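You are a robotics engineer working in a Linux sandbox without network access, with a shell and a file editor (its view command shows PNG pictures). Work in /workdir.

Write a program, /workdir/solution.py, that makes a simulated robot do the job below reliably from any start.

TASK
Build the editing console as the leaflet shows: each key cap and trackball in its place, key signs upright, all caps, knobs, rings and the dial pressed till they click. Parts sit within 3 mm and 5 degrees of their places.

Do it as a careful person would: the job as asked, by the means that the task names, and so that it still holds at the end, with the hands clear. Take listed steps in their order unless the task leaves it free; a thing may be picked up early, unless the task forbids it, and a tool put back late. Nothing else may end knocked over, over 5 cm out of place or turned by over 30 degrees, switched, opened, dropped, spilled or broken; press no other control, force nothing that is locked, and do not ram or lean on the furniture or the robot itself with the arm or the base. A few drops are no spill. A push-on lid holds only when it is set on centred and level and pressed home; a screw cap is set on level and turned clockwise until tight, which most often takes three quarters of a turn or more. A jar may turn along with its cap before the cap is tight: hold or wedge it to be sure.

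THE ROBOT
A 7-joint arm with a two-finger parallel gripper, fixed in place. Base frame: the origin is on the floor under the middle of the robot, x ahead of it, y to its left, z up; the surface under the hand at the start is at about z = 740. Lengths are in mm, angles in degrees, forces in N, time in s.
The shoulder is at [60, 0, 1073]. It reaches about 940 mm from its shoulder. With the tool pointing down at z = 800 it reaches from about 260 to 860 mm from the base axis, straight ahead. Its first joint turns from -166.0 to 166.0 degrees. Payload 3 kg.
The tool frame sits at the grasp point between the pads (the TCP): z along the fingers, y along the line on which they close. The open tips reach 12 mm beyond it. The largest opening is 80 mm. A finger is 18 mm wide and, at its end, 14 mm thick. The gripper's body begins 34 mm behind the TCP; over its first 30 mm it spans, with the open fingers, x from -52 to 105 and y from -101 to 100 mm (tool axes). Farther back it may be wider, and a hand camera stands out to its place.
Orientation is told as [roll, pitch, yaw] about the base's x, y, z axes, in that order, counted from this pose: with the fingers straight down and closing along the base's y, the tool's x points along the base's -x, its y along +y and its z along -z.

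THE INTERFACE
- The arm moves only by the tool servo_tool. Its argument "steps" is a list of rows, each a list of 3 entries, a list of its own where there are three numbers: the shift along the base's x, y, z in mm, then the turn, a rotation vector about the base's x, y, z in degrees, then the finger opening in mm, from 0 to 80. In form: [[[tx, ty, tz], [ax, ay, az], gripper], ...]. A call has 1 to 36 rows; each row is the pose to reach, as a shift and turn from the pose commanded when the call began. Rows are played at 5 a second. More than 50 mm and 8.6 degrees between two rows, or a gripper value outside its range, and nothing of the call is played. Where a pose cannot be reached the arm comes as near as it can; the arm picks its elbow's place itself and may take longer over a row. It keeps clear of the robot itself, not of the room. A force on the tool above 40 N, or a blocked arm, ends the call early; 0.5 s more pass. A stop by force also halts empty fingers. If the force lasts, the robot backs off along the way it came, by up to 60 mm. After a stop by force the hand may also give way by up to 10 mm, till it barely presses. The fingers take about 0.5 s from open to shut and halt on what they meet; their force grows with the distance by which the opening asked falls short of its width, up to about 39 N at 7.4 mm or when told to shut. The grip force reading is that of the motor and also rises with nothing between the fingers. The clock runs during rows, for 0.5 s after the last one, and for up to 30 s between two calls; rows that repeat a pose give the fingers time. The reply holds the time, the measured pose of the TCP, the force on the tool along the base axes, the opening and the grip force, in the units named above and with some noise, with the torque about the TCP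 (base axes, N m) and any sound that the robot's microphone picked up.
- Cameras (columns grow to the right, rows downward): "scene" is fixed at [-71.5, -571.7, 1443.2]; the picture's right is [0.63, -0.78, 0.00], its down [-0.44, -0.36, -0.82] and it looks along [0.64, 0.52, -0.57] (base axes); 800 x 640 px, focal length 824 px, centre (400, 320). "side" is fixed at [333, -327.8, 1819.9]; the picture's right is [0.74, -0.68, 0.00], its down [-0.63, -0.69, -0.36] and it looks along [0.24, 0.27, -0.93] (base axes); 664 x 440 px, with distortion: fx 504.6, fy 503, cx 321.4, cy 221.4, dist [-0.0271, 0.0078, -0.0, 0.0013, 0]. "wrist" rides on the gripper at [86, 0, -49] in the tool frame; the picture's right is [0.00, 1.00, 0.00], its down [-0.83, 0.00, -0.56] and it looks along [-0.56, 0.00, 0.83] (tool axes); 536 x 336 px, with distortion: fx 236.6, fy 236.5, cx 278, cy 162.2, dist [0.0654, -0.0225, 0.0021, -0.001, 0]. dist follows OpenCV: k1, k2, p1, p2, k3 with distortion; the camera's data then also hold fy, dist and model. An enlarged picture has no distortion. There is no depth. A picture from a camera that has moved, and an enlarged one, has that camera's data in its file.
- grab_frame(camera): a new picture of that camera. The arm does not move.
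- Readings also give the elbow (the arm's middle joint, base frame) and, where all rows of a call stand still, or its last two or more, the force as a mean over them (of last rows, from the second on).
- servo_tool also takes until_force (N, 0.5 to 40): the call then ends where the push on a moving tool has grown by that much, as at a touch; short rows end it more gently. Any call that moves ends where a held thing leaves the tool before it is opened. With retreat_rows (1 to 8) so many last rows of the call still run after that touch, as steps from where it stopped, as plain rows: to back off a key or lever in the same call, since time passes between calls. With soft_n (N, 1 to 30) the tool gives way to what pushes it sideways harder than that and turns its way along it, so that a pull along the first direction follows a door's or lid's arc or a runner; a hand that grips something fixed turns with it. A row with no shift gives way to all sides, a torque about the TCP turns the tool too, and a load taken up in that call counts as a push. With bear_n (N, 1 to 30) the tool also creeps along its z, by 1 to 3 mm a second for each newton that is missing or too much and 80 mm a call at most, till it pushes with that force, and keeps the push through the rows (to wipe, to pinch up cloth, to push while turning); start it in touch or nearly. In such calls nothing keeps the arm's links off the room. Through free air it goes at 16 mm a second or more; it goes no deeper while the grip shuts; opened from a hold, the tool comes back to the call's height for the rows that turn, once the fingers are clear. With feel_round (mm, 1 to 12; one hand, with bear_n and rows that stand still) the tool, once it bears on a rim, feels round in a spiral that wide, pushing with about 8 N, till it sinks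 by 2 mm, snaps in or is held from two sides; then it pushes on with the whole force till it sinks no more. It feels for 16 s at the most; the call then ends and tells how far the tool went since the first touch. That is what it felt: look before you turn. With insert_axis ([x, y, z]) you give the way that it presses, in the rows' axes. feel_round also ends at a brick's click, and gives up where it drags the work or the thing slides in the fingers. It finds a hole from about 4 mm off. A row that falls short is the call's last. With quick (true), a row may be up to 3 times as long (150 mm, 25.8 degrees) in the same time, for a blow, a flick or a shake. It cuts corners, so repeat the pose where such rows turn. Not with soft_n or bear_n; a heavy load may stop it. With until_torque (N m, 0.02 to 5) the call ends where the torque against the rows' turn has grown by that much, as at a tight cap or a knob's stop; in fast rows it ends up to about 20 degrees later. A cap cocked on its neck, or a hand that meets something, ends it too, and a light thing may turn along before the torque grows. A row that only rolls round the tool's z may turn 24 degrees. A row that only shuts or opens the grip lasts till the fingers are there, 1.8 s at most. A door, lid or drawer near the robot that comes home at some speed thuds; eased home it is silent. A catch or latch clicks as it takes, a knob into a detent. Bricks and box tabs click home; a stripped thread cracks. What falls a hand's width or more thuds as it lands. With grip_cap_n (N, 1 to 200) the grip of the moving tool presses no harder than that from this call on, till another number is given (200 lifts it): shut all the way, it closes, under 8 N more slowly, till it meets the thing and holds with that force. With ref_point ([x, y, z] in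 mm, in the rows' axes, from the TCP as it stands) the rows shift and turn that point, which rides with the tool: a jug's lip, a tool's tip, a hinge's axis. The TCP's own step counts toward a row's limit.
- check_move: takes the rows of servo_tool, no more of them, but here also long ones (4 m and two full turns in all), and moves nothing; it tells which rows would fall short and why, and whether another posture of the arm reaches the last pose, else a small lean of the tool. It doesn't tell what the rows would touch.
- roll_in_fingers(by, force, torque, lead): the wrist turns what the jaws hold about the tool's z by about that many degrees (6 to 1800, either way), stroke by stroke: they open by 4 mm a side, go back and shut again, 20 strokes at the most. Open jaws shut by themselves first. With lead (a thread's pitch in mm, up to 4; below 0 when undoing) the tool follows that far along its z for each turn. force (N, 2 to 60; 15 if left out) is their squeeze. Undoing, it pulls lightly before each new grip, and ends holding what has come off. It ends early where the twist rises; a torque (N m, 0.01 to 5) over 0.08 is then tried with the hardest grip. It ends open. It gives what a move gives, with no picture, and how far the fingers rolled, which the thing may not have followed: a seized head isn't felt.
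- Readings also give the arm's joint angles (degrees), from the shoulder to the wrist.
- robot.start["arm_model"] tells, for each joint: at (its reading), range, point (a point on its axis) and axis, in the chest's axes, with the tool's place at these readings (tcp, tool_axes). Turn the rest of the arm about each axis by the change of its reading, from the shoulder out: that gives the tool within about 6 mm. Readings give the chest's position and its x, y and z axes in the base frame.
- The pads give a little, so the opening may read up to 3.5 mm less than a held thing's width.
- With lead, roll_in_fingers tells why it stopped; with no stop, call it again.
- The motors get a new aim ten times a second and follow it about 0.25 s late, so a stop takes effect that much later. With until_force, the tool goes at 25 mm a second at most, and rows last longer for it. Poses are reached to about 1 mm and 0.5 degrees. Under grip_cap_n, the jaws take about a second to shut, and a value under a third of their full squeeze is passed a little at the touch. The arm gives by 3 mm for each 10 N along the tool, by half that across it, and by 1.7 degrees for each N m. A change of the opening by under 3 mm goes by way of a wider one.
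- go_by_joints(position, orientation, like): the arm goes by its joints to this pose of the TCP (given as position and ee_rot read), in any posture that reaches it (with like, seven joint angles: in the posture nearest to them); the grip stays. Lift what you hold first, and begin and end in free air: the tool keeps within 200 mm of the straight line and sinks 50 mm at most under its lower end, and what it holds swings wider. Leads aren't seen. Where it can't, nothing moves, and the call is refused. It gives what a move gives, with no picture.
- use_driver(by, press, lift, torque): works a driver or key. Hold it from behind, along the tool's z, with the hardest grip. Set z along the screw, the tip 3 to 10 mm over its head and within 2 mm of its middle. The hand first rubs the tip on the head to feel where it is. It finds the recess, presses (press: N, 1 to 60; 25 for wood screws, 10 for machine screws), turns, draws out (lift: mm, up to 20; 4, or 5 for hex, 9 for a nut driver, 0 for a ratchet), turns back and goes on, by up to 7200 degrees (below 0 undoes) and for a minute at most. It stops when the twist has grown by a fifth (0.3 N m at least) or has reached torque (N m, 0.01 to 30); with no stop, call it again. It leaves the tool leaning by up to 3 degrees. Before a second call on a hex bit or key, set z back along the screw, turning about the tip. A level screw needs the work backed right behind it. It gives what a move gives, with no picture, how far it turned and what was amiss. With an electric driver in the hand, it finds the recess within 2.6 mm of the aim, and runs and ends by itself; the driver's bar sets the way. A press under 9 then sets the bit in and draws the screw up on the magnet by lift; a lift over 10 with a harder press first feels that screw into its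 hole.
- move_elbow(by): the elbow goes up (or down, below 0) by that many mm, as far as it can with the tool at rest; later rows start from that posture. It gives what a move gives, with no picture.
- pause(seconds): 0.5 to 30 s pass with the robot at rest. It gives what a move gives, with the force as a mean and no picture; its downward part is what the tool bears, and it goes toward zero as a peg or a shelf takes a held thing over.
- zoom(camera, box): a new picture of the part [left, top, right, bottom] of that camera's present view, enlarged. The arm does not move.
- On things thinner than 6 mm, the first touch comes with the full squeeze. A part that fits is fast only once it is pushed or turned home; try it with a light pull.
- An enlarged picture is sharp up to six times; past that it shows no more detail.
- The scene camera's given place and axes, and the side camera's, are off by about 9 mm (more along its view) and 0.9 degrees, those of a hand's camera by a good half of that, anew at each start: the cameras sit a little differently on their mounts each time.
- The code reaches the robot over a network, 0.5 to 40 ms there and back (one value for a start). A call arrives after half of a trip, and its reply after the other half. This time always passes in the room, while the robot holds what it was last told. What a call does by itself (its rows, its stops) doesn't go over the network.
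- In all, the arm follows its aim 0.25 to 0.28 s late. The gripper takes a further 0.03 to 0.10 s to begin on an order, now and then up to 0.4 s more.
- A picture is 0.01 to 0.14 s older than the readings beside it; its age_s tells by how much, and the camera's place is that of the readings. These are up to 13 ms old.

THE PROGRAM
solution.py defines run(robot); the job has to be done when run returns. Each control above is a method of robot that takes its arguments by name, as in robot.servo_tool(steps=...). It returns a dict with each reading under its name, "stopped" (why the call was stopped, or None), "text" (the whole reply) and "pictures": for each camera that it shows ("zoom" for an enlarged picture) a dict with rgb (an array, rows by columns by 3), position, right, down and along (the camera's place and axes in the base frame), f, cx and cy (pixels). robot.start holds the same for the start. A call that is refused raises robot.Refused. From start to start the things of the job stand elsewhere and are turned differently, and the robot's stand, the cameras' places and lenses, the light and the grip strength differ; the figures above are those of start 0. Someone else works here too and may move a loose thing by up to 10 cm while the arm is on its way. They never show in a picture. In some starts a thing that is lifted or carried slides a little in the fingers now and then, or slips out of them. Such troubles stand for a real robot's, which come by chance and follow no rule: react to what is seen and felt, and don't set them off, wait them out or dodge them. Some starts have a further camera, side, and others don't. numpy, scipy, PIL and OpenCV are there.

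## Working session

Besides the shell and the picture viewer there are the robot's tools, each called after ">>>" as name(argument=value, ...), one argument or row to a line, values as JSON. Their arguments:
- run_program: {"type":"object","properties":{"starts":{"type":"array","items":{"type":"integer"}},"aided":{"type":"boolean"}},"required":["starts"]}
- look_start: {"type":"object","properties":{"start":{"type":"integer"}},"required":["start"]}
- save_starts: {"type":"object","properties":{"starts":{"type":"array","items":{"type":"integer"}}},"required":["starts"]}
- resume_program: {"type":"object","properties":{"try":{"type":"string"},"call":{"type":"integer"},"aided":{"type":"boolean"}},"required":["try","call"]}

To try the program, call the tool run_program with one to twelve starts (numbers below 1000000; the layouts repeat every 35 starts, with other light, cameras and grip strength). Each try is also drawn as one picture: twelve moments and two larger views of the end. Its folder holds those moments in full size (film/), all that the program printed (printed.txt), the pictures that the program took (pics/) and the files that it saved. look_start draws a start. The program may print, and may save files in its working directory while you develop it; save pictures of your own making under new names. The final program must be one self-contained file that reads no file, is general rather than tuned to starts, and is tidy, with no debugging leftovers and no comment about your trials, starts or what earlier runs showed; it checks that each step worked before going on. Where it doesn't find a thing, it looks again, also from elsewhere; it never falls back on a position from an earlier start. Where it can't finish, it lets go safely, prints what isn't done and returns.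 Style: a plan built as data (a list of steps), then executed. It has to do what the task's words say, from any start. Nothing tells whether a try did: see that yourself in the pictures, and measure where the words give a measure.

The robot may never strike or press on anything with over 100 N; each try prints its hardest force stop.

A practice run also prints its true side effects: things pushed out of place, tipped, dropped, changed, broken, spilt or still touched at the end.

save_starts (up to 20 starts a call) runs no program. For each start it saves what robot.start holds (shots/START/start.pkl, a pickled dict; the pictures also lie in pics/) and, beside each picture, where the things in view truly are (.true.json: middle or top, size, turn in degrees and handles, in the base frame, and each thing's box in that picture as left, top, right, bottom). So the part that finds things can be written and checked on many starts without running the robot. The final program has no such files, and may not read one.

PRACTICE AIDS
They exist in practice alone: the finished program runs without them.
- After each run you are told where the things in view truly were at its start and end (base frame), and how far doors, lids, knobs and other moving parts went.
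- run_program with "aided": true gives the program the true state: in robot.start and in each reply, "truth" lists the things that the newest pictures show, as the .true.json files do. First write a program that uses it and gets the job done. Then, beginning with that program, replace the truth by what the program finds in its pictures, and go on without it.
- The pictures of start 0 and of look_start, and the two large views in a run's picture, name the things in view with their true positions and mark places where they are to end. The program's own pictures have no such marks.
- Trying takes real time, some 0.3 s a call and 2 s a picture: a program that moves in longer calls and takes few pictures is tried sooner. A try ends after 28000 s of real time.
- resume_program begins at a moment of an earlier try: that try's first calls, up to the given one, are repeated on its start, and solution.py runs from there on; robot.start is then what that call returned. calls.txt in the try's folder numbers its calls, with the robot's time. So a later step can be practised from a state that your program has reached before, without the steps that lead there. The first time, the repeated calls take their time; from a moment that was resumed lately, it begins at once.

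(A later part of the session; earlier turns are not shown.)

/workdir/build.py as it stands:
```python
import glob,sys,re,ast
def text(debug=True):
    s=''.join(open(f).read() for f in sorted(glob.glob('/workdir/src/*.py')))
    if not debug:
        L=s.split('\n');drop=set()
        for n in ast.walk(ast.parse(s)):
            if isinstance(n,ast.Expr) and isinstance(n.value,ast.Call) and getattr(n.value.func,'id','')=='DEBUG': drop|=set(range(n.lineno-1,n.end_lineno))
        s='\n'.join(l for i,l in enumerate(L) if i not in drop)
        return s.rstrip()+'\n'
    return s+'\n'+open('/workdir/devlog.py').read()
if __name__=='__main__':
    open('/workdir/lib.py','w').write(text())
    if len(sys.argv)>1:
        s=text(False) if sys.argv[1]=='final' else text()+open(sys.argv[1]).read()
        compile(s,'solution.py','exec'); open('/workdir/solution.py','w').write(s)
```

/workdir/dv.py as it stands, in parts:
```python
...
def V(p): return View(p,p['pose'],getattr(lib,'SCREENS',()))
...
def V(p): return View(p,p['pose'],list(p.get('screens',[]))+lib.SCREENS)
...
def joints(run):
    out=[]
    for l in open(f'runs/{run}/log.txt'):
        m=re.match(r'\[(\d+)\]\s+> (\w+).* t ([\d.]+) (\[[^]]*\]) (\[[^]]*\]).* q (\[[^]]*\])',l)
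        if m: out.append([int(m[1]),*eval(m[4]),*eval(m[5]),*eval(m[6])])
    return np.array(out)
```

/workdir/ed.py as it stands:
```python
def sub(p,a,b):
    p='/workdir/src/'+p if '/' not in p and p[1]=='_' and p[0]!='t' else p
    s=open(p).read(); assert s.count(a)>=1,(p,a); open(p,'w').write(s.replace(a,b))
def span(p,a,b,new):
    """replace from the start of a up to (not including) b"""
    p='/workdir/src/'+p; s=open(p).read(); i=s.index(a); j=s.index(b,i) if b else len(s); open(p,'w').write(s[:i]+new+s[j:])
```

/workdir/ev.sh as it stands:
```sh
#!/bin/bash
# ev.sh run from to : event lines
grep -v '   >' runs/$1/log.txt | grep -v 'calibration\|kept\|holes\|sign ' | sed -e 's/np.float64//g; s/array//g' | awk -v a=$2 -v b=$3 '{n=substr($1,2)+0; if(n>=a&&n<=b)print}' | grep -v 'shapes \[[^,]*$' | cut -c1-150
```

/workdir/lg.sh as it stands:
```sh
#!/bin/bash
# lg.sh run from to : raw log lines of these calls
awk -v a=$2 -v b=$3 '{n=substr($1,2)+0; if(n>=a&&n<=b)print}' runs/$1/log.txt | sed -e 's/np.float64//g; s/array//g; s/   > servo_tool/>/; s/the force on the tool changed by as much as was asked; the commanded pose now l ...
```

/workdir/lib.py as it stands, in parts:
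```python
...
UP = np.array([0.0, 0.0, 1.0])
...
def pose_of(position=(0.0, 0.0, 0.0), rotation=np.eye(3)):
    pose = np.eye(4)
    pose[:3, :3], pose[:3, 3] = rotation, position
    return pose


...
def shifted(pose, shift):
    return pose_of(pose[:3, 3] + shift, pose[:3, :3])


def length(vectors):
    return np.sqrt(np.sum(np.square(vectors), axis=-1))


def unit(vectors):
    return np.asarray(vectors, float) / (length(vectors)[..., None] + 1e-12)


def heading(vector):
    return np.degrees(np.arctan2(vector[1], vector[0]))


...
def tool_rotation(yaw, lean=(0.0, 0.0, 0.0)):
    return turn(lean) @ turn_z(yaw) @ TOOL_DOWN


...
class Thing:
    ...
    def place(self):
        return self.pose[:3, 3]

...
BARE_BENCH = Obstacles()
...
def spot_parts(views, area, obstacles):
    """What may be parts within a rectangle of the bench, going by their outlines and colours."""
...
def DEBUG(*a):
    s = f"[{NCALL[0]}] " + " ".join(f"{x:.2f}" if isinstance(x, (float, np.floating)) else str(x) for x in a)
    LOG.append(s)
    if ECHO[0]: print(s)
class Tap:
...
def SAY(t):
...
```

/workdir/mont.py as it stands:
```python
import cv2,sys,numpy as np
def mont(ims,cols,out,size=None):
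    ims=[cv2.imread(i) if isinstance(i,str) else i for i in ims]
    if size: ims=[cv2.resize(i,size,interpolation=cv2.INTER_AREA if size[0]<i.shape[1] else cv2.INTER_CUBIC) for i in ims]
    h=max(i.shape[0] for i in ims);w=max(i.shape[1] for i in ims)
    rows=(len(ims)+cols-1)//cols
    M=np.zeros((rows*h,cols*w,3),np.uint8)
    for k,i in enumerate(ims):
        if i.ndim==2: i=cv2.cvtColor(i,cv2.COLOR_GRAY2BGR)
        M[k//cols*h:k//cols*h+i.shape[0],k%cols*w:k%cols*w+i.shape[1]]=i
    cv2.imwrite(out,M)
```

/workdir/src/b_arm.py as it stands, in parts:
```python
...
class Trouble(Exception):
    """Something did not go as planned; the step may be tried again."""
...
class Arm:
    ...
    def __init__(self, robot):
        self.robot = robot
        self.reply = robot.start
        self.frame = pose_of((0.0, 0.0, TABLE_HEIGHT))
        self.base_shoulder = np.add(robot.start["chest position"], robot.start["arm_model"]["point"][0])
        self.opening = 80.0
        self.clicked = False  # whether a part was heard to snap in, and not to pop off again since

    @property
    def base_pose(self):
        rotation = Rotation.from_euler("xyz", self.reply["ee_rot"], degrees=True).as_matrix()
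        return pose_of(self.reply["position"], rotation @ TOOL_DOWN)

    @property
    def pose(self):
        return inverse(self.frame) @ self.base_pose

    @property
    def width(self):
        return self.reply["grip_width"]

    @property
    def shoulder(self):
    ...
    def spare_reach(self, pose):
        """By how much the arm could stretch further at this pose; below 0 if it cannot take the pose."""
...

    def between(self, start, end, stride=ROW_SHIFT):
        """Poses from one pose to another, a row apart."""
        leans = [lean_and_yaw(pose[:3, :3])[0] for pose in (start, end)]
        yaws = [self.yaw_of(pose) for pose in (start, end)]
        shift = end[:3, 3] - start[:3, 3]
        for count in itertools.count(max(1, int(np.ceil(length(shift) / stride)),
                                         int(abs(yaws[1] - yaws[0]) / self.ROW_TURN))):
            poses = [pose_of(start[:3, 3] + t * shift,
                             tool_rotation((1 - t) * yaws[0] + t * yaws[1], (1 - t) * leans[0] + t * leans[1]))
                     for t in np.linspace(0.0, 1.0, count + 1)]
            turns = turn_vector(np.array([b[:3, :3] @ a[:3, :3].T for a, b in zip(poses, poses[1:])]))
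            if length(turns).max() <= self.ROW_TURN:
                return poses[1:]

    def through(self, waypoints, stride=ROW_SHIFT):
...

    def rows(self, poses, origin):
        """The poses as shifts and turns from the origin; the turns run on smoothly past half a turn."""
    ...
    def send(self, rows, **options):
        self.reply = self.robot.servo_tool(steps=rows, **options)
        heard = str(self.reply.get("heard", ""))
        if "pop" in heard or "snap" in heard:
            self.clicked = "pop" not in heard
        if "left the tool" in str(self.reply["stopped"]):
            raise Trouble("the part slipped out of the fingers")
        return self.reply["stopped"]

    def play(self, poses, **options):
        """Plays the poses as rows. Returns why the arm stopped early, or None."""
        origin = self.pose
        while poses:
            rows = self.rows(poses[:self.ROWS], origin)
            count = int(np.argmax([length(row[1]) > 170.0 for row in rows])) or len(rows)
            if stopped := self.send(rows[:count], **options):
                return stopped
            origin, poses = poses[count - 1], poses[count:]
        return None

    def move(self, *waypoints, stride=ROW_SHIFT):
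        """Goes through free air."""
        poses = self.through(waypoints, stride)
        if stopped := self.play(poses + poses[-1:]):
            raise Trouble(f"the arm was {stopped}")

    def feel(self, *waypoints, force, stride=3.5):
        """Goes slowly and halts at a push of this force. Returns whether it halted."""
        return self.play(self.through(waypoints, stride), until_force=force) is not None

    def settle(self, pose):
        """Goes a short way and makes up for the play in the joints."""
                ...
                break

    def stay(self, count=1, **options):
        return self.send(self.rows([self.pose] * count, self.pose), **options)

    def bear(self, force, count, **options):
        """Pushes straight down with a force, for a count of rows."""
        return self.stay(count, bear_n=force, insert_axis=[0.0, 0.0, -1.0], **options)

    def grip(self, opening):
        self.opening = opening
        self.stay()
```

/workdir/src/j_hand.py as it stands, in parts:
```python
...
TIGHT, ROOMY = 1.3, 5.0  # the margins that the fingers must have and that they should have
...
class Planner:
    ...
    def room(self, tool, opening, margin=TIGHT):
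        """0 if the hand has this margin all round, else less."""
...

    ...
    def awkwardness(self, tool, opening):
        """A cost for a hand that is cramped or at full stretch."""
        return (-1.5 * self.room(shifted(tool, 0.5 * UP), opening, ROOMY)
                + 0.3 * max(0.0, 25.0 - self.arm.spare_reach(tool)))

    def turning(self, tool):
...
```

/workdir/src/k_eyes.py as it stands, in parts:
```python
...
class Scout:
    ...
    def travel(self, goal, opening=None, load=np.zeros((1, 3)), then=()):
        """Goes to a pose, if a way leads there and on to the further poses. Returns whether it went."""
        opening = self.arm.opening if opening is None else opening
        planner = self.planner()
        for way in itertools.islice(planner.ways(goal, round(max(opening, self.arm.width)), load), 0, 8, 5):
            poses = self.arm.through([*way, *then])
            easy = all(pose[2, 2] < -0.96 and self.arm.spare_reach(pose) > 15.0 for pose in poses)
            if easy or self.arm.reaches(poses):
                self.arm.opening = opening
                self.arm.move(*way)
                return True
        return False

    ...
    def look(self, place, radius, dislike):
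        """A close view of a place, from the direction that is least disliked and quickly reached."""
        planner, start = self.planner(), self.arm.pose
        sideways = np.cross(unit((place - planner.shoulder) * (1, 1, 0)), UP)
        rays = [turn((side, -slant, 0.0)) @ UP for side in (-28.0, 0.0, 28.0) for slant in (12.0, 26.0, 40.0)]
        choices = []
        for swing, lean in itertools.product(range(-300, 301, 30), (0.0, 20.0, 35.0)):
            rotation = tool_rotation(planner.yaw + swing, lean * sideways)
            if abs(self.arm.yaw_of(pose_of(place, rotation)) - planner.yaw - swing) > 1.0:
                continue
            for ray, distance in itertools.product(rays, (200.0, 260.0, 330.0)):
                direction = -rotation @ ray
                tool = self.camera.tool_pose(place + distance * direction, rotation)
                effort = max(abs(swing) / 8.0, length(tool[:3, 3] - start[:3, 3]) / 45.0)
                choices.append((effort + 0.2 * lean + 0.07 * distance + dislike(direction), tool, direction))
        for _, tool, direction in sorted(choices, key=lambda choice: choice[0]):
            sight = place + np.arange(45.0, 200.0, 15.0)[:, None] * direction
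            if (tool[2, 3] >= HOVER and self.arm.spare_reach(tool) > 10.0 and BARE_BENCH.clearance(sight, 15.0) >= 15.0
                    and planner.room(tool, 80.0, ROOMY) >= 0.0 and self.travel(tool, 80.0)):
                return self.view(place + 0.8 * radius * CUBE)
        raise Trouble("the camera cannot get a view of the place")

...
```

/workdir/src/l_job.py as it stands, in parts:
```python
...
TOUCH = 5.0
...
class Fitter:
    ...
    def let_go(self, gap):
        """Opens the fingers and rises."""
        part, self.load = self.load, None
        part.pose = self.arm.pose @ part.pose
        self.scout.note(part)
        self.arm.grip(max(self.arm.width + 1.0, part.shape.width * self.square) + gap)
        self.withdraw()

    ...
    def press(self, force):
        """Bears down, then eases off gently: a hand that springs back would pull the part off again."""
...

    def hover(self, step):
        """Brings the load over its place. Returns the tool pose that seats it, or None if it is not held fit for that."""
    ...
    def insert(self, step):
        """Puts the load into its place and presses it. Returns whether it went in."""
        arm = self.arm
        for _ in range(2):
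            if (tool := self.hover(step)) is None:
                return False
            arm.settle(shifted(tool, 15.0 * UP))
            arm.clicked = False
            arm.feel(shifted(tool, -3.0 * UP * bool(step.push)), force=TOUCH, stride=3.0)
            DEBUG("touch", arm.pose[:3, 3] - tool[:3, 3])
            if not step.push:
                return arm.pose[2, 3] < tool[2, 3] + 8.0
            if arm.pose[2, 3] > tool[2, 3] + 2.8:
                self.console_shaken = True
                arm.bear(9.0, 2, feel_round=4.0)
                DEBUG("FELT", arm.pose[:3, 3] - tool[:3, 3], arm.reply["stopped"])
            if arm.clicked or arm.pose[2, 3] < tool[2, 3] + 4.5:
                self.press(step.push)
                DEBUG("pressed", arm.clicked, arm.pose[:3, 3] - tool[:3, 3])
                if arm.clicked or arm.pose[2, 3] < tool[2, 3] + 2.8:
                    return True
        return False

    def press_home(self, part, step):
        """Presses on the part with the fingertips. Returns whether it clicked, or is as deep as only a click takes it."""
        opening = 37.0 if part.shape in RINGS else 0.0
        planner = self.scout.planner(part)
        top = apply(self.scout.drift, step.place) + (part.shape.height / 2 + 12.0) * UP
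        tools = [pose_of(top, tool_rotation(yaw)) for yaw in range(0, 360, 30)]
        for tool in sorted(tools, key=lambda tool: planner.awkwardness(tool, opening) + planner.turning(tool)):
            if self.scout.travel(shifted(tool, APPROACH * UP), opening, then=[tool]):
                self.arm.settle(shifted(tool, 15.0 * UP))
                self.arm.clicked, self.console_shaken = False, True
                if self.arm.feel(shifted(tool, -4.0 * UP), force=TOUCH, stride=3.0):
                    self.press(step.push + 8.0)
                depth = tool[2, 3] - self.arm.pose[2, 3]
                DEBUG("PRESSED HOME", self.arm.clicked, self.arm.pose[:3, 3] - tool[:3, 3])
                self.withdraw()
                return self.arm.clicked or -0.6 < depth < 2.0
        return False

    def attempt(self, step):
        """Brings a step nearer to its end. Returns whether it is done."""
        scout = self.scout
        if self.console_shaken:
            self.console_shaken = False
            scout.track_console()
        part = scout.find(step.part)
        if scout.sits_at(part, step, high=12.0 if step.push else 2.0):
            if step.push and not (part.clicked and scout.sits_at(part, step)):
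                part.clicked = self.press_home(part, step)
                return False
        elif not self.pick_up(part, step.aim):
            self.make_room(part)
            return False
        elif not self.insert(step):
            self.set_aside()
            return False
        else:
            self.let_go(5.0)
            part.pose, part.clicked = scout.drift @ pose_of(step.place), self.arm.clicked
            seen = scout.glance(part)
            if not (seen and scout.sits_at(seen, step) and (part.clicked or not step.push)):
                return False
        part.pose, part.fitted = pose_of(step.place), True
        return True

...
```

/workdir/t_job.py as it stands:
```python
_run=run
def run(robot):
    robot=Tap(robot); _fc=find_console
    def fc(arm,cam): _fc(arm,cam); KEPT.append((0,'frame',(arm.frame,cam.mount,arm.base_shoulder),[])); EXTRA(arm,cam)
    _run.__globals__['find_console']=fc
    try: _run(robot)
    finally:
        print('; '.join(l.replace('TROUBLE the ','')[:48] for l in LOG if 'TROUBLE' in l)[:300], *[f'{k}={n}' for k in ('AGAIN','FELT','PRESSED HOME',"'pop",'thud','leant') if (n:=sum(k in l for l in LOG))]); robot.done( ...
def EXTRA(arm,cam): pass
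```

View /workdir/v/k.png

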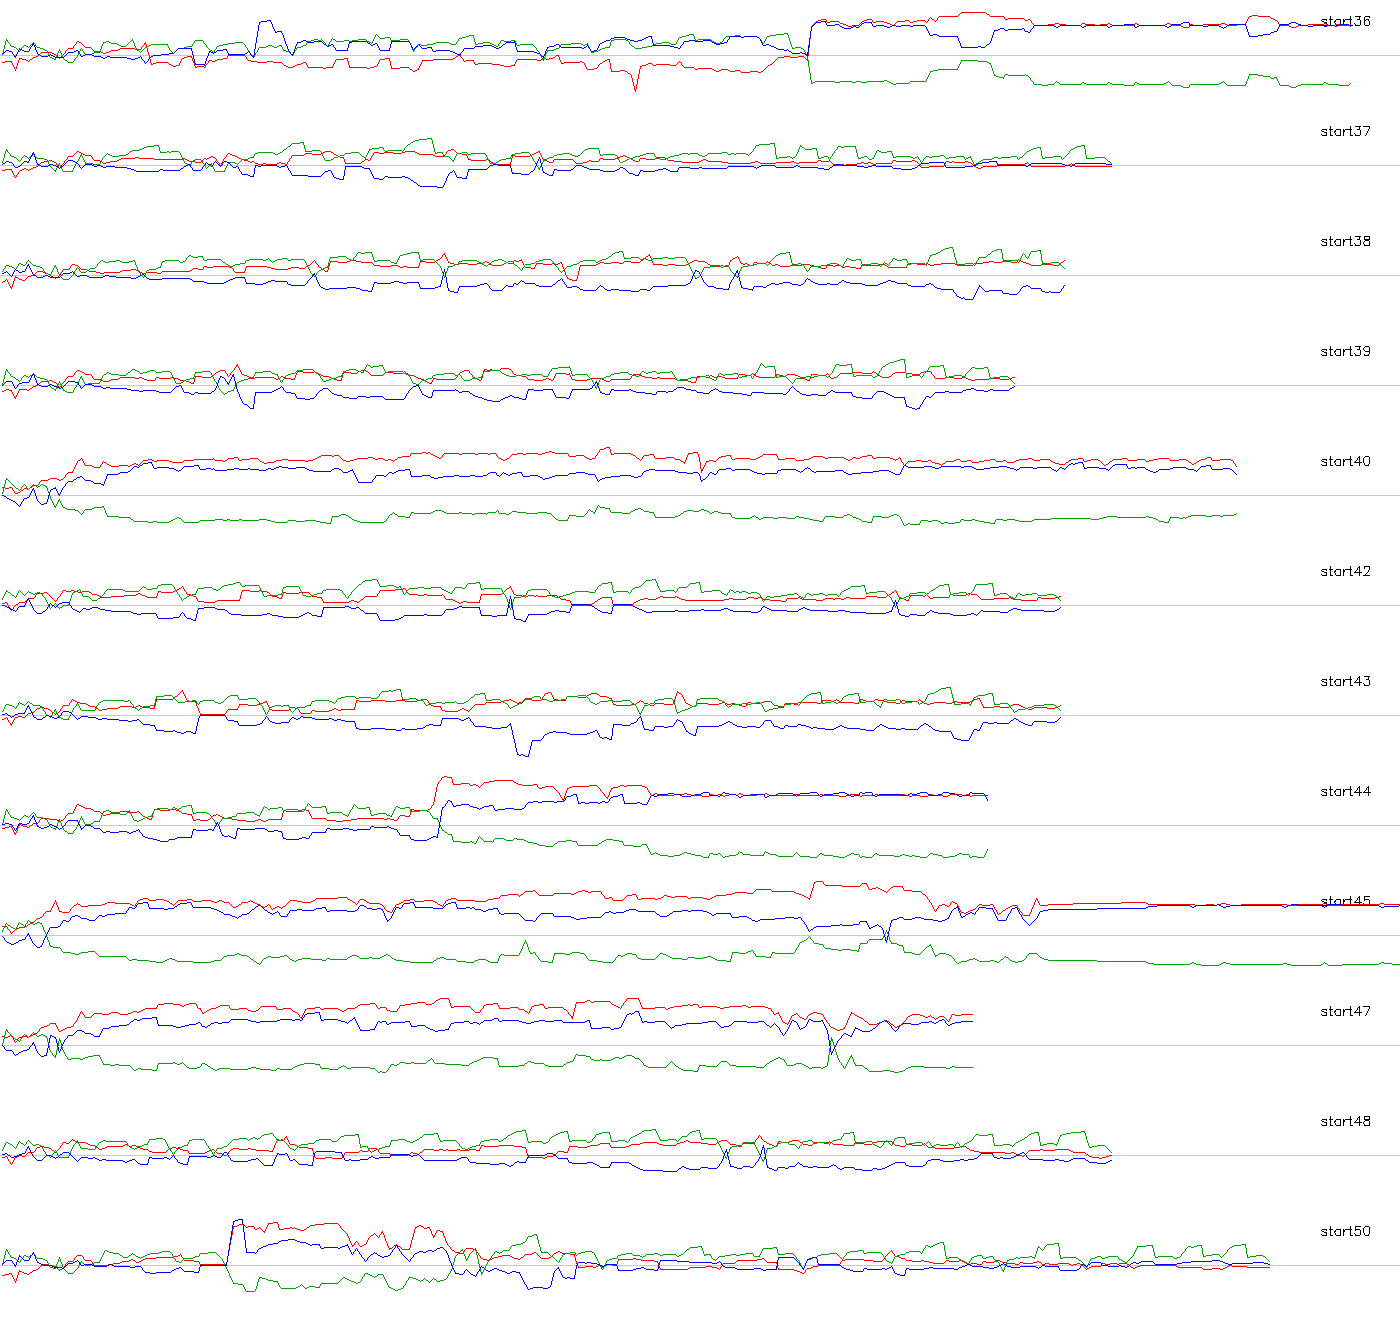

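```bash
cd /workdir && ./ev.sh 023_start40 190 232 | grep -v 'grasp\|drift'; echo; ./ev.sh 023_start42 172 190 | grep -v 'grasp\|drift'; echo; ./ev.sh 023_start48 440 470 | grep -v drift; cat > t_e1.py <<'E'
def run(robot):
    def show(r): print(r['t'],r['position'],r['joint angles'],r['elbow'],r['stopped'],[k for k in r if k not in Tap.STD])
    r=robot.start; show(r)
    r=robot.move_elbow(by=150); show(r); print(r['text'][-200:])
    r=robot.move_elbow(by=150); show(r)
    r=robot.servo_tool(steps=[[[0,0,40*k],[0,0,0],80] for k in (1,2,3)]); show(r)
    q=r['joint angles']; b=heading(np.subtract(r['position'],(60,0,0)))
    r=robot.go_by_joints(position=r['position'],orientation=r['ee_rot'],like=[b,20,0,q[3],0,45,b-r['ee_rot'][2]]); show(r)
E
python3 build.py t_e1.py; grep -n 'zoom' runs/023_start40/calls.txt | sed -n '12,14p;27,30p' | cut -c1-60; ./lg.sh 023_start40 25 58 400 | grep -o '^\[[0-9]*\]\| q \[[^]]*\]' | tr '\n' ' ' | sed 's/\[[0-9]*\] \[/[/g' | cut -c1-1500
```

```text
[192] touch [-0.13  0.04  0.1 ]
[194] pressed True [-0.03  0.04  0.1 ]
[197] sees purple cap [-1.33  0.67  0.  ] 1.93 0.39 #42
[197] AGAIN purple cap
[201] examine <purple cap [71.2 -9.  47.2] tilt 0 yaw -0 s=0.89 c=0.3> -> <? [67.2 -8.8 47.6] tilt 0 yaw 0 s=0.88 c=0.0> #43
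[201] is <purple cap [67.2 -8.8 47.6] tilt 0 yaw 0 s=0.88 c=0.1> True 2 #44
[206] sees purple cap [-0.06  0.04  0.  ] 1.26 0.92 #45
[210] in hand [ 0.    0.21 -0.5 ] 0.0 s=0.76; [-0.63  0.16 -0.08] 1.8 s=0.76;  #46
[214] touch [ 0.37 -0.27  4.94]
[215] FELT [ 5.47 -3.47  5.24] stopped in row 2: the force on the tool passed its limit at 40 N (the readings are from after the stop); the commanded 
[217] in hand [ 0.   -0.04 -0.2 ] 0.0 s=0.75; [-1.52 -0.08  0.85] 3.7 s=0.73;  #47
[220] touch [ 0.77 -0.87  5.04]
[221] FELT [ 5.27 -2.57  5.24] stopped in row 2: the force on the tool passed its limit at 40 N (the readings are from after the stop); the commanded 
[222] aside [ -30. -270.    9.] True ((1.2336960843381238e-08), 0.0, (0.0)) (([-0.,  0.,  0.]), (80.0))
[226] AGAIN purple cap
[232] examine <purple cap [ -29.5 -268.6   15.3] tilt 0 yaw -10 s=0.88 c=0.1> -> <? [ -29.4 -268.7   15.5] tilt 0 yaw -10 s=0.89 c=0.0> #49
[232] is <purple cap [ -29.4 -268.7   15.5] tilt 0 yaw -10 s=0.89 c=0.5> True 2 #50

[174] in hand [ 0.   -0.41  0.29] 0.0 s=0.81; [-7.72 -0.65 -3.18] -30.8 s=0.81;  #40
[176] touch [-0.69 -0.39 -0.18]
[178] pressed True [-0.62 -0.32 -0.18]
[181] sees brown cap [-0.48  0.8   0.  ] 0.35 0.33 #41
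[181] AGAIN brown cap
[185] examine <brown cap [ 28.4 135.5  47.2] tilt 0 yaw 0 s=0.87 c=0.5> -> <? [ 27.9 131.8  47.1] tilt 0 yaw 1 s=0.89 c=0.0> #42
[185] is <brown cap [ 27.9 131.8  47.1] tilt 0 yaw 1 s=0.89 c=0.8> True 2 #43
[190] sees brown cap [ 0.44 -0.17  0.  ] 0.49 0.89 #44

[440] examine <ball ring [-47.4  43.   44.6] tilt 0 yaw 0 s=0.89 c=0.2> -> <? [-48.   42.9  44.6] tilt 0 yaw -0 s=0.90 c=0.0> #107
[440] is <ball ring [-48.   42.9  44.6] tilt 0 yaw -0 s=0.90 c=0.2> True 2 #108
[440] DONE ball ring
[445] examine <ball ring? [  25.1 -359.3   13.6] tilt 15 yaw -90 s=0.71 c=1.0> -> <? [  25.9 -359.1   14.5] tilt 15 yaw -90 s=0.83 c=0.0> #109
[445] is <ball ring [  25.9 -359.1   14.5] tilt 15 yaw -90 s=0.83 c=0.9> True 2 #110
[446] grasp [0. 0. 7.] pitch -1.29 (([14.01, -0.41,  0.  ]), (-60.07452266964941)) 65.00
[449] sees ball ring [-0.3 -0.1  0. ] 0.05 0.82 #111
[453] in hand [ 0.   -0.13  0.02] 0.0 s=0.77; [-0.43 -0.1   0.27] -0.2 s=0.80;  #112
[456] touch [-0.18  0.02  0.33]
[458] pressed True [ 0.18 -0.76 -1.97]
[461] sees ball ring [0.04 0.18 0.  ] 0.00 0.83 #113
[461] DONE ball ring
[466] examine <shuttle ring? [ 140.7 -114.9   15.4] tilt 1 yaw 0 s=0.81 c=0.2> -> <? [ 141.5 -114.9   16.5] tilt 0 yaw 0 s=0.83 c=0.0> #114
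[466] is <shuttle ring [ 141.5 -114.9   16.5] tilt 0 yaw 0 s=0.83 c=1.1> True 2 #115
[468] grasp [0. 0. 7.] pitch 0.00 (([0., 0., 0.]), (-14.999434815120992)) 66.00
[470] sees shuttle ring [-0.21  0.28  0.  ] 0.00 0.65 #116
24:24 31.0 s zoom
26:26 37.0 s zoom
28:28 39.0 s zoom
54:54 79.4 s zoom
56:56 81.3 s zoom
58:58 85.0 s zoom
60:60 86.9 s zoom
[25]  q [-58.9, -39.3, 50.0, 140.9, 23.9, 83.4, -26.2] [27]  q [-83.1, -12.3, 45.4, 127.4, -0.9, 73.2, -39.0] [29]  q [-60.3, -39.2, 50.6, 140.3, 23.9, 83.7, -27.0] [31]  q [-50.3, -43.0, 69.2, 127.3, 41.0, 90.9, -0.2] [33]  q [-50.2, -42.9, 68.6, 127.6, 41.0, 90.5, -0.6] [35]  q [-73.6, -47.4, 101.2, 87.4, 53.3, 97.5, 26.3] [37]  q [-106.5, -58.7, 111.3, 52.1, 57.3, 103.0, 26.5] [39]  q [-85.2, -44.8, 90.1, 103.3, 44.7, 90.4, -4.6] [41]  q [-85.9, -44.9, 90.7, 102.4, 44.8, 90.6, -4.3] [43]  q [-97.8, -38.2, 81.9, 115.7, 34.5, 83.4, -29.2] [45]  q [-97.3, -38.3, 82.0, 115.6, 34.6, 83.5, -28.6] [47]  q [-142.9, -36.0, 100.5, 100.7, 28.9, 81.4, -49.2] [49]  q [-163.5, -66.0, 92.6, 62.0, 63.6, 101.9, -47.7] [51]  q [-128.9, -65.1, 86.5, 81.2, 63.3, 101.0, -32.7] [53]  q [-129.7, -64.9, 86.7, 80.3, 63.2, 101.2, -32.6] [55]  q [-119.1, -66.9, 89.8, 63.7, 68.5, 105.0, -4.8] [57]  q [-118.8, -66.9, 89.6, 64.6, 68.4, 104.8, -5.4] 
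```

```bash
cd /workdir && sed -i "s/| cut -c1/| sed -e 's\/ q \\\\[[^]]*\\\\]\/\/; s\/, .insert_axis[^}]*\/\/' | cut -c1/" lg.sh; ./ev.sh 023_start40 150 260 | grep 'drift'; ./lg.sh 023_start40 191 196; ./ev.sh 023_start42 100 260 | grep 'drift'; ./lg.sh 023_start42 175 180; ./ev.sh 023_start48 420 439
```

```text
[228] drift (([-4.67, -0.13]), (0.015586109370838451)) #48
[191] > 2 [-1.  -0.8  0.6]  t 263.40 [686.2, 111.5, 809.4] [0.2, 0.2, 90.0] F [-0.5, 0.5, 0.3] w 19.60 38.20  
[192] > 7 [ -0.1  -0.3 -18.6] {'until_force': 5.0} t 265.50 [686.0, 111.2, 793.9] [-0.1, 0.1, 90.0] F [1.3, -0.9, -1.9] w 19.60 38.00 stopped in row 7: FORCE {'heard': 'snap'}
[192] touch [-0.13  0.04  0.1 ]
[193] > 7 [0. 0. 0.] {'bear_n': 15.0} t 267.40 [686.1, 111.2, 793.8] [-0.2, 0.1, 90.0] F [-4.7, -0.5, 14.3] w 19.60 37.90  {'mean force': [-5.42, -0.25, 14.32]}
[194] > 3 [0. 0. 0.] {'bear_n': 3.0} t 268.50 [686.1, 111.2, 793.9] [-0.1, 0.1, 90.0] F [-0.4, -0.4, 3.4] w 19.60 37.60  {'mean force': [-1.25, 0.02, 4.63]}
[194] pressed True [-0.03  0.04  0.1 ]
[195] > 1 [0. 0. 0.]  t 269.40 [684.5, 111.2, 792.4] [0.2, -0.1, 89.9] F [-4.3, -1.2, 1.9] w 26.20 2.70  {'mean force': [-3.26, -0.82, 1.51]}
[196] > 3 [ 0.2 -0.  50.9]  t 270.60 [684.9, 112.4, 844.7] [0.0, -0.2, 90.0] F [0.1, -0.5, -0.3] w 25.70 0.10  
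[159] drift (([-0.09,  0.36]), (0.20132594821488328)) #36
[204] drift (([-1.16, -3.6 ]), (0.054772209135129965)) #47
[175] > 3 [ -0.7  -0.3 -17.3]  t 222.60 [344.7, 636.3, 807.9] [0.1, 0.2, -134.8] F [0.2, 0.6, -0.7] w 19.10 44.10  
[176] > 6 [  0.5  -0.5 -17.1] {'until_force': 5.0} t 224.40 [345.0, 635.0, 793.6] [-0.2, 0.1, -134.3] F [0.2, 0.2, -1.7] w 19.20 44.10 stopped in row 6: FORCE {'heard': 'snap'}
[176] touch [-0.69 -0.39 -0.18]
[177] > 7 [0. 0. 0.] {'bear_n': 15.0} t 226.40 [345.0, 635.1, 793.6] [-0.2, 0.1, -134.3] F [-4.8, -6.1, 13.5] w 19.20 43.60  {'mean force': [-4.27, -5.82, 13.72]}
[178] > 3 [0. 0. 0.] {'bear_n': 3.0} t 227.50 [345.0, 635.1, 793.6] [-0.3, 0.1, -134.3] F [-2.4, -0.5, 2.6] w 19.20 43.60  {'mean force': [-2.84, -1.58, 4.92]}
[178] pressed True [-0.62 -0.32 -0.18]
[179] > 1 [0. 0. 0.]  t 228.40 [346.2, 634.7, 792.9] [-0.2, 0.1, -134.8] F [0.7, -0.4, -0.4] w 25.20 0.50  {'mean force': [-0.8, -0.18, 0.83]}
[180] > 3 [ 0.1 -0.1 49.9]  t 229.50 [346.2, 633.9, 840.9] [-0.1, -0.2, -134.7] F [-0.5, 0.1, 0.2] w 25.00 0.10  
[421] sees ball ring [1.06 0.02 0.  ] 0.00 0.88 #102
[421] AGAIN ball ring
[423] drift (([0.3 , 0.09]), (0.22376630604673212)) #103
[427] examine <ball ring [-48.1  42.8  44.5] tilt 0 yaw 0 s=0.84 c=0.5> -> <? [-47.4  43.   44.6] tilt 0 yaw 0 s=0.89 c=0.0> #104
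[427] is <ball ring [-47.4  43.   44.6] tilt 0 yaw 0 s=0.89 c=0.2> True 2 #105
[433] PRESSED HOME True [0.46 0.29 0.3 ]
[434] AGAIN ball ring
[436] drift (([ 0.14, -0.09]), (0.14356189493128288)) #106
```

>>> resume_program(
  try="023_start40",
  call=31,
)

```text
start 40: the program ran to its end; ended at 52 s after 4 calls; force stops 0; side effects: none; picture: runs/024_start40/film.png
truly, at the start (base frame, mm): black trackball middle [787.0, -205.0, 766.0], turned -21.0 degrees; grey trackball middle [631.0, -278.0, 757.0], turned -68.0 degrees; white trackball middle [763.0, 81.0, 766.0], turned 60.0 degrees; green key cap middle [460.0, 189.0, 746.0], turned 121.0 degrees; red key cap middle [578.0, 331.0, 755.0], turned 120.0 degrees; yellow key cap middle [569.0, 402.0, 755.0], turned -65.0 degrees; blue key cap middle [632.0, 321.0, 755.0], turned -78.0 degrees; purple key cap middle [687.0, 489.0, 750.0], turned 168.0 degrees; brown key cap middle [764.0, 298.0, 755.0], turned -39.0 degrees; orange key cap middle [362.0, 435.0, 746.0], turned -8.0 degrees; white key cap middle [445.0, 292.0, 746.0], turned 34.0 degrees; teal key cap middle [435.0, 335.0, 746.0], turned 66.0 degrees; pink key cap middle [582.0, 454.0, 755.0], turned 29.0 degrees; silver ball ring middle [685.0, -152.0, 756.0], turned 40.0 degrees; silver ball ring middle [448.0, -45.0, 747.0], turned 16.0 degrees; silver ball ring middle [410.0, -204.0, 747.0], turned -78.0 degrees
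truly, at the end (base frame, mm): black trackball middle [787.0, -205.0, 766.0], turned -21.0 degrees; grey trackball middle [631.0, -278.0, 757.0], turned -68.0 degrees; white trackball middle [763.0, 81.0, 766.0], turned 60.0 degrees; green key cap middle [460.0, 189.0, 746.0], turned 121.0 degrees; red key cap middle [578.0, 331.0, 755.0], turned 120.0 degrees; yellow key cap middle [569.0, 402.0, 755.0], turned -65.0 degrees; blue key cap middle [632.0, 321.0, 755.0], turned -78.0 degrees; purple key cap middle [687.0, 489.0, 750.0], turned 168.0 degrees; brown key cap middle [764.0, 298.0, 755.0], turned -39.0 degrees; orange key cap middle [362.0, 435.0, 746.0], turned -8.0 degrees; white key cap middle [445.0, 292.0, 746.0], turned 34.0 degrees; teal key cap middle [435.0, 335.0, 746.0], turned 66.0 degrees; pink key cap middle [582.0, 454.0, 755.0], turned 29.0 degrees; silver ball ring middle [685.0, -152.0, 756.0], turned 40.0 degrees; silver ball ring middle [448.0, -45.0, 747.0], turned 16.0 degrees; silver ball ring middle [410.0, -204.0, 747.0], turned -78.0 degrees
45.5 [412.8, 251.1, 1064.9] [-50.3, -43.0, 69.2, 127.3, 41.0, 90.9, -0.2] [-6.0, 197.2, 1322.7] None ['arm_model']
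47.9 [413.4, 250.8, 1066.1] [22.2, -11.7, 9.2, 130.4, 10.1, 74.7, 27.2] [71.0, 19.3, 1400.2] None ['out of reach, approached as far as the arm can']
 10.1, 74.7, 27.2]
elbow: [71.0, 19.3, 1400.2]
out of reach, approached as far as the arm can: row 1
chest position: [0.0, -0.1, 1072.9]
chest axes: [[1.0, 0.0, 0.0], [0.0, 1.0, 0.0], [0.0, 0.0, 1.0]]
48.7 [413.4, 251.0, 1066.3] [22.2, -11.7, 9.3, 130.4, 10.1, 74.7, 27.2] [71.0, 19.3, 1400.2] None ['out of reach, approached as far as the arm can']
49.8 [413.0, 251.6, 1187.5] [21.6, -14.8, 8.8, 115.5, 9.8, 92.4, 29.1] [53.7, 11.4, 1399.2] None []
51.5 [413.5, 251.4, 1187.5] [58.6, -16.0, -23.6, 115.6, 2.7, 91.5, 36.3] [82.9, -30.0, 1399.0] None []
```

```bash
cd /workdir; python3 - <<E
from dv import *
for run,a,b in (('023_start36',362,374),('023_start44',190,204),('023_start50',100,112),('023_start43',230,246),('023_start36',112,130)):
    J=joints(run); J=J[(J[:,0]>=a)&(J[:,0]<=b)]; keep=np.r_[True,np.abs(np.diff(J[:,7:],axis=0)).max(1)>6]; print(run); print(J[keep].round().astype(int))
E
grep -c 'out of reach' runs/023*/log.txt | tr '\n' ' '; grep -h 'out of reach' runs/023*/log.txt | grep -o "(row [0-9]*: [^(;]*" | sed 's/row [0-9]*//' | sort | uniq -c;  grep -h '> check' runs/023*/log.txt | grep -o "(row [0-9]*: [^(;]*" | sed 's/row [0-9]*//' | sort | uniq -c
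```

```text
023_start36
[[ 362  567   35  812    0    0  165   11   21   -6  135    6   24 -165]
 [ 365  568   35  843    0    0  165   10   17   -6  136    4   28 -164]
 [ 367  429  -82  864    0    0  135    3   -3  -16  160   -2   23 -146]
 [ 369  289 -123  878    0    0  109  -84  -85   85  174   85   85 -187]
 [ 371  369 -155  797    0    0  105 -105  -79  103  157   98   75 -186]]
023_start44
[[ 190  644   18  808    0    0   90  -43   42   45  116  -46   41  -58]
 [ 197  508   28  854    0    0   90  -64   19   62  146  -35   30  -61]
 [ 199  362  111  868    0    0   60 -112   19  122  168  -37   27  -15]
 [ 201  415   21  786    0    0    0 -128  -17  144  158   53   13  -36]
 [ 204  417   19  755    0    0    0 -124  -28  143  153   74   17  -51]]
023_start50
[[101 584  98 863   0   0 -90   8  17   3 131  -2  32 102]
 [103 430  17 881   0   0 -60   1  -8   2 162   0  26  63]
 [106 485  92 790   0 -30   7 -82 -55 117 147 132  33 -80]
 [112 585  80 787   0  48 100 -90 -79 115 122  37  43 -94]]
023_start43
[[ 230  630  186  854    0    0   90  -24   36   44  115  -37   44  -48]
 [ 232  480  269  866    0    0   60  -17   19   48  137  -26   33   -8]
 [ 235  541  179  791    0  -30    3  -21   32   35  133 -120   21  118]
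 [ 239  540  178  758    0  -30    3  -36   46   49  133 -125   35  112]
 [ 242  606  178  784    0   48  100   -7   54   44  103  -77   88  -26]
 [ 246  605  180  844    0   48  100  -10   47   48  105  -74   90  -28]]
023_start36
[[ 113  513 -200  851    0    0  120   -5   15  -18  138   10   28 -151]
 [ 115  402 -119  871    0    0   90    0   -7  -20  163   -6   24 -104]
 [ 118  489 -171  793    0  -30   26    1   21  -22  141  100   28 -138]
 [ 125  449 -201  779    0  -30   60   -8   24  -24  139   69   43 -152]
 [ 129  451 -199  844    0  -30   60   -6   12  -28  143   57   44 -141]]
runs/023_start36/log.txt:90 runs/023_start37/log.txt:0 runs/023_start38/log.txt:0 runs/023_start39/log.txt:0 runs/023_start40/log.txt:3 runs/023_start42/log.txt:0 runs/023_start43/log.txt:0 runs/023_start44/log.txt:73 runs/023_start45/log.txt:120 runs/023_start47/log.txt:4 runs/023_start48/log.txt:0 runs/023_start50/log.txt:0     236 (: joint 1 at its end 
     17 (: joint 1, 2 at its end 
     33 (: joint 1, 7 at its end 
      1 (: joint 3, 7 at its end 
      1 (: joint 4 at its end 
      2 (: joint 6 at its end 
     90 (: joint 1 at its end 
     14 (: joint 1, 2 at its end 
      1 (: joint 1, 2, 7 at its end 
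      1 (: joint 1, 3, 7 at its end 
      1 (: joint 1, 7 at its end 
      3 (: joint 2, 7 at its end 
      1 (: joint 3, 7 at its end 
```

```bash
cd /workdir && python3 - <<'E'
from ed import *
sub('b_arm.py','''        return self.reply["stopped"]

    def play(self, poses, **options):
        """Plays the poses as rows. Returns why the arm stopped early, or None."""
''','''        return not self.reply["stopped"] and "out of reach" not in self.reply["text"]

    def play(self, poses, **options):
        """Plays the poses as rows. Returns whether the arm got to the end."""
''')
sub('b_arm.py','''            if stopped := self.send(rows[:count], **options):
                return stopped
            origin, poses = poses[count - 1], poses[count:]
        return None
''','''            if not self.send(rows[:count], **options):
                return False
            origin, poses = poses[count - 1], poses[count:]
        return True
''')
sub('b_arm.py','''        """Goes through free air."""
        poses = self.through(waypoints, stride)
        if stopped := self.play(poses + poses[-1:]):
            raise Trouble(f"the arm was {stopped}")
''','''        """Goes through free air. Returns whether the joints could follow."""
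        poses = self.through(waypoints, stride)
        arrived = self.play(poses + poses[-1:])
        if self.reply["stopped"]:
            raise Trouble(f"the arm was {self.reply['stopped']}")
        return arrived
''')
sub('b_arm.py','return self.play(self.through(waypoints, stride), until_force=force) is not None','return not self.play(self.through(waypoints, stride), until_force=force)')
sub('b_arm.py','''        return self.send(self.rows([self.pose] * count, self.pose), **options)''','''        self.send(self.rows([self.pose] * count, self.pose), **options)''')
sub('b_arm.py','''        return self.stay(count, bear_n''','''        self.stay(count, bear_n''')
span('b_arm.py','    def stay(','    def bear(','')
sub('b_arm.py','self.stay(count, bear_n','self.play([self.pose] * count, bear_n')
sub('b_arm.py','''    def grip(self, opening):
        self.opening = opening
        self.stay()
''','''    def grip(self, opening, rise=0.0):
        self.opening = opening
        self.play([shifted(self.pose, rise * UP)])

    def raise_elbow(self):
        """Left alone, the elbow sinks to one side until the shoulder runs into its stops."""
        if self.twist > 25.0:
            self.reply = self.robot.move_elbow(by=200.0)

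    def untwist(self):
        """Brings a shoulder that has turned over back round, high above the bench."""
        if self.twist > 80.0:
            middle = (self.shoulder - 450.0 * unit(self.shoulder * (1, 1, 0))) * (1, 1, 0) + 330.0 * UP
            self.move(shifted(self.pose, (330.0 - self.pose[2, 3]) * UP),
                      pose_of(middle, tool_rotation(heading(-self.shoulder))))
            bearing = float(heading(self.base_pose[:3, 3] - self.base_shoulder))
            with contextlib.suppress(self.robot.Refused):
                self.reply = self.robot.go_by_joints(position=self.reply["position"], orientation=self.reply["ee_rot"],
                                                     like=[bearing, 0.0, 0.0, 120.0, 0.0, 60.0, 0.0])
            DEBUG("UNTWIST", self.twist)
''')
sub('b_arm.py','''    @property
    def shoulder(self):''','''    @property
    def twist(self):
        """How far the upper arm is turned about its length."""
        return abs(self.reply["joint angles"][2])

    @property
    def shoulder(self):''')
sub('b_arm.py','''    def between(self''','''    def strain(self, pose):
        """A cost for a pose at which the arm is nearly stretched out or folded up."""
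        spare = self.spare_reach(pose)
        return max(0.0, 0.3 * (25.0 - spare), 0.15 * (spare - 360.0))

    def between(self''')
sub('j_hand.py','''        """A cost for a hand that is cramped or at full stretch."""
        return (-1.5 * self.room(shifted(tool, 0.5 * UP), opening, ROOMY)
                + 0.3 * max(0.0, 25.0 - self.arm.spare_reach(tool)))
''','''        """A cost for a hand that is cramped or an arm that is strained."""
        return self.arm.strain(tool) - 1.5 * self.room(shifted(tool, -1.8 * UP), opening, ROOMY)
''')
sub('k_eyes.py','''        planner = self.planner()
        for way in''','''        self.arm.untwist()
        planner = self.planner()
        for way in''')
sub('k_eyes.py','self.arm.spare_reach(pose) > 15.0 for pose in poses)','self.arm.strain(pose) < 3.0 for pose in poses)')
sub('k_eyes.py','''                self.arm.move(*way)
                return True
''','''                arrived = self.arm.move(*way)
                self.arm.raise_elbow()
                return arrived
''')
sub('k_eyes.py','''                choices.append((effort + 0.2 * lean + 0.07 * distance + dislike(direction), tool, direction))
''','''                effort += self.arm.strain(tool) + 0.2 * lean
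                choices.append((effort + 0.07 * distance + dislike(direction), tool, direction))
''')
sub('l_job.py','part.shape.width * self.square) + gap)','part.shape.width * self.square) + gap, rise=1.0)')
span('l_job.py','        for _ in range(2):\n            if (tool := self.hover','    def press_home','''        if (tool := self.hover(step)) is None:
            return False
        arm.settle(shifted(tool, 15.0 * UP))
        arm.clicked = False
        arm.feel(shifted(tool, -3.0 * UP * bool(step.push)), force=TOUCH, stride=3.0)
        DEBUG("touch", arm.pose[:3, 3] - tool[:3, 3])
        if not step.push:
            return arm.pose[2, 3] < tool[2, 3] + 8.0
        if arm.pose[2, 3] > tool[2, 3] + 2.8:
            self.console_shaken = True
            arm.bear(9.0, 2, feel_round=4.0)
            DEBUG("FELT", arm.pose[:3, 3] - tool[:3, 3], arm.reply["stopped"])
        if arm.clicked or arm.pose[2, 3] < tool[2, 3] + 4.5:
            self.press(step.push)
            DEBUG("pressed", arm.clicked, arm.pose[:3, 3] - tool[:3, 3])
        return arm.clicked or arm.pose[2, 3] < tool[2, 3] + 2.8

''')
sub('l_job.py','''            if not (seen and scout''','''            self.console_shaken |= seen is None or length(seen.place - part.place) > (0.9 if step.push else 2.0)
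            if not (seen and scout''')
E
sed -i "s/'thud','leant')/'thud','leant','UNTWIST','move_elbow',' at its end')/" t_job.py; python3 build.py t_job.py; ./ev.sh 023_start47 20 62 | grep survey; python3 - <<E
from dv import *
K=pickle.load(open('runs/023_start47/kept.pkl','rb'))
ims=[]
for i,(n,k,a,vs) in enumerate(K):
    if k=='survey' and a[0]==-115 and a[2]==-420:
        views=[V(p) for p in vs]; print(i,[v.eye for v in views],[SAY(t) for t in spot_parts(views,a,BARE_BENCH) if length(t.place[:2]-(-64,-262))<40]); ims+=[cv2.resize(p['rgb'][...,::-1],(400,280)) for p in vs]
if ims: cv2.imwrite('v/k.png',np.hstack(ims))
E
```

```text
[28] survey (-300.0, -115.0, -420.0, -140.0) 2 #2
[32] survey (-300.0, -115.0, -140.0, 140.0) 8 #3
[36] survey (-300.0, -115.0, 140.0, 420.0) 5 #4
[40] survey (-115.0, 70.0, 140.0, 420.0) 9 #5
[44] survey (-115.0, 70.0, -140.0, 140.0) 0 #6
[48] survey (-115.0, 70.0, -420.0, -140.0) 6 #7
[52] survey (70.0, 255.0, -420.0, -140.0) 3 #8
[56] survey (70.0, 255.0, -140.0, 140.0) 6 #9
[60] survey (70.0, 255.0, 140.0, 420.0) 6 #10
7 [array([-118.32, -131.04,  388.7 ]), array([-119.77, -320.86,  391.52])] ['<knob? [ -59.8 -243.1   21.2] tilt 3 yaw -0 s=0.38 c=1.1>']
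91 [array([-111.78, -129.1 ,  392.4 ]), array([-118.71, -321.42,  384.28])] []
```

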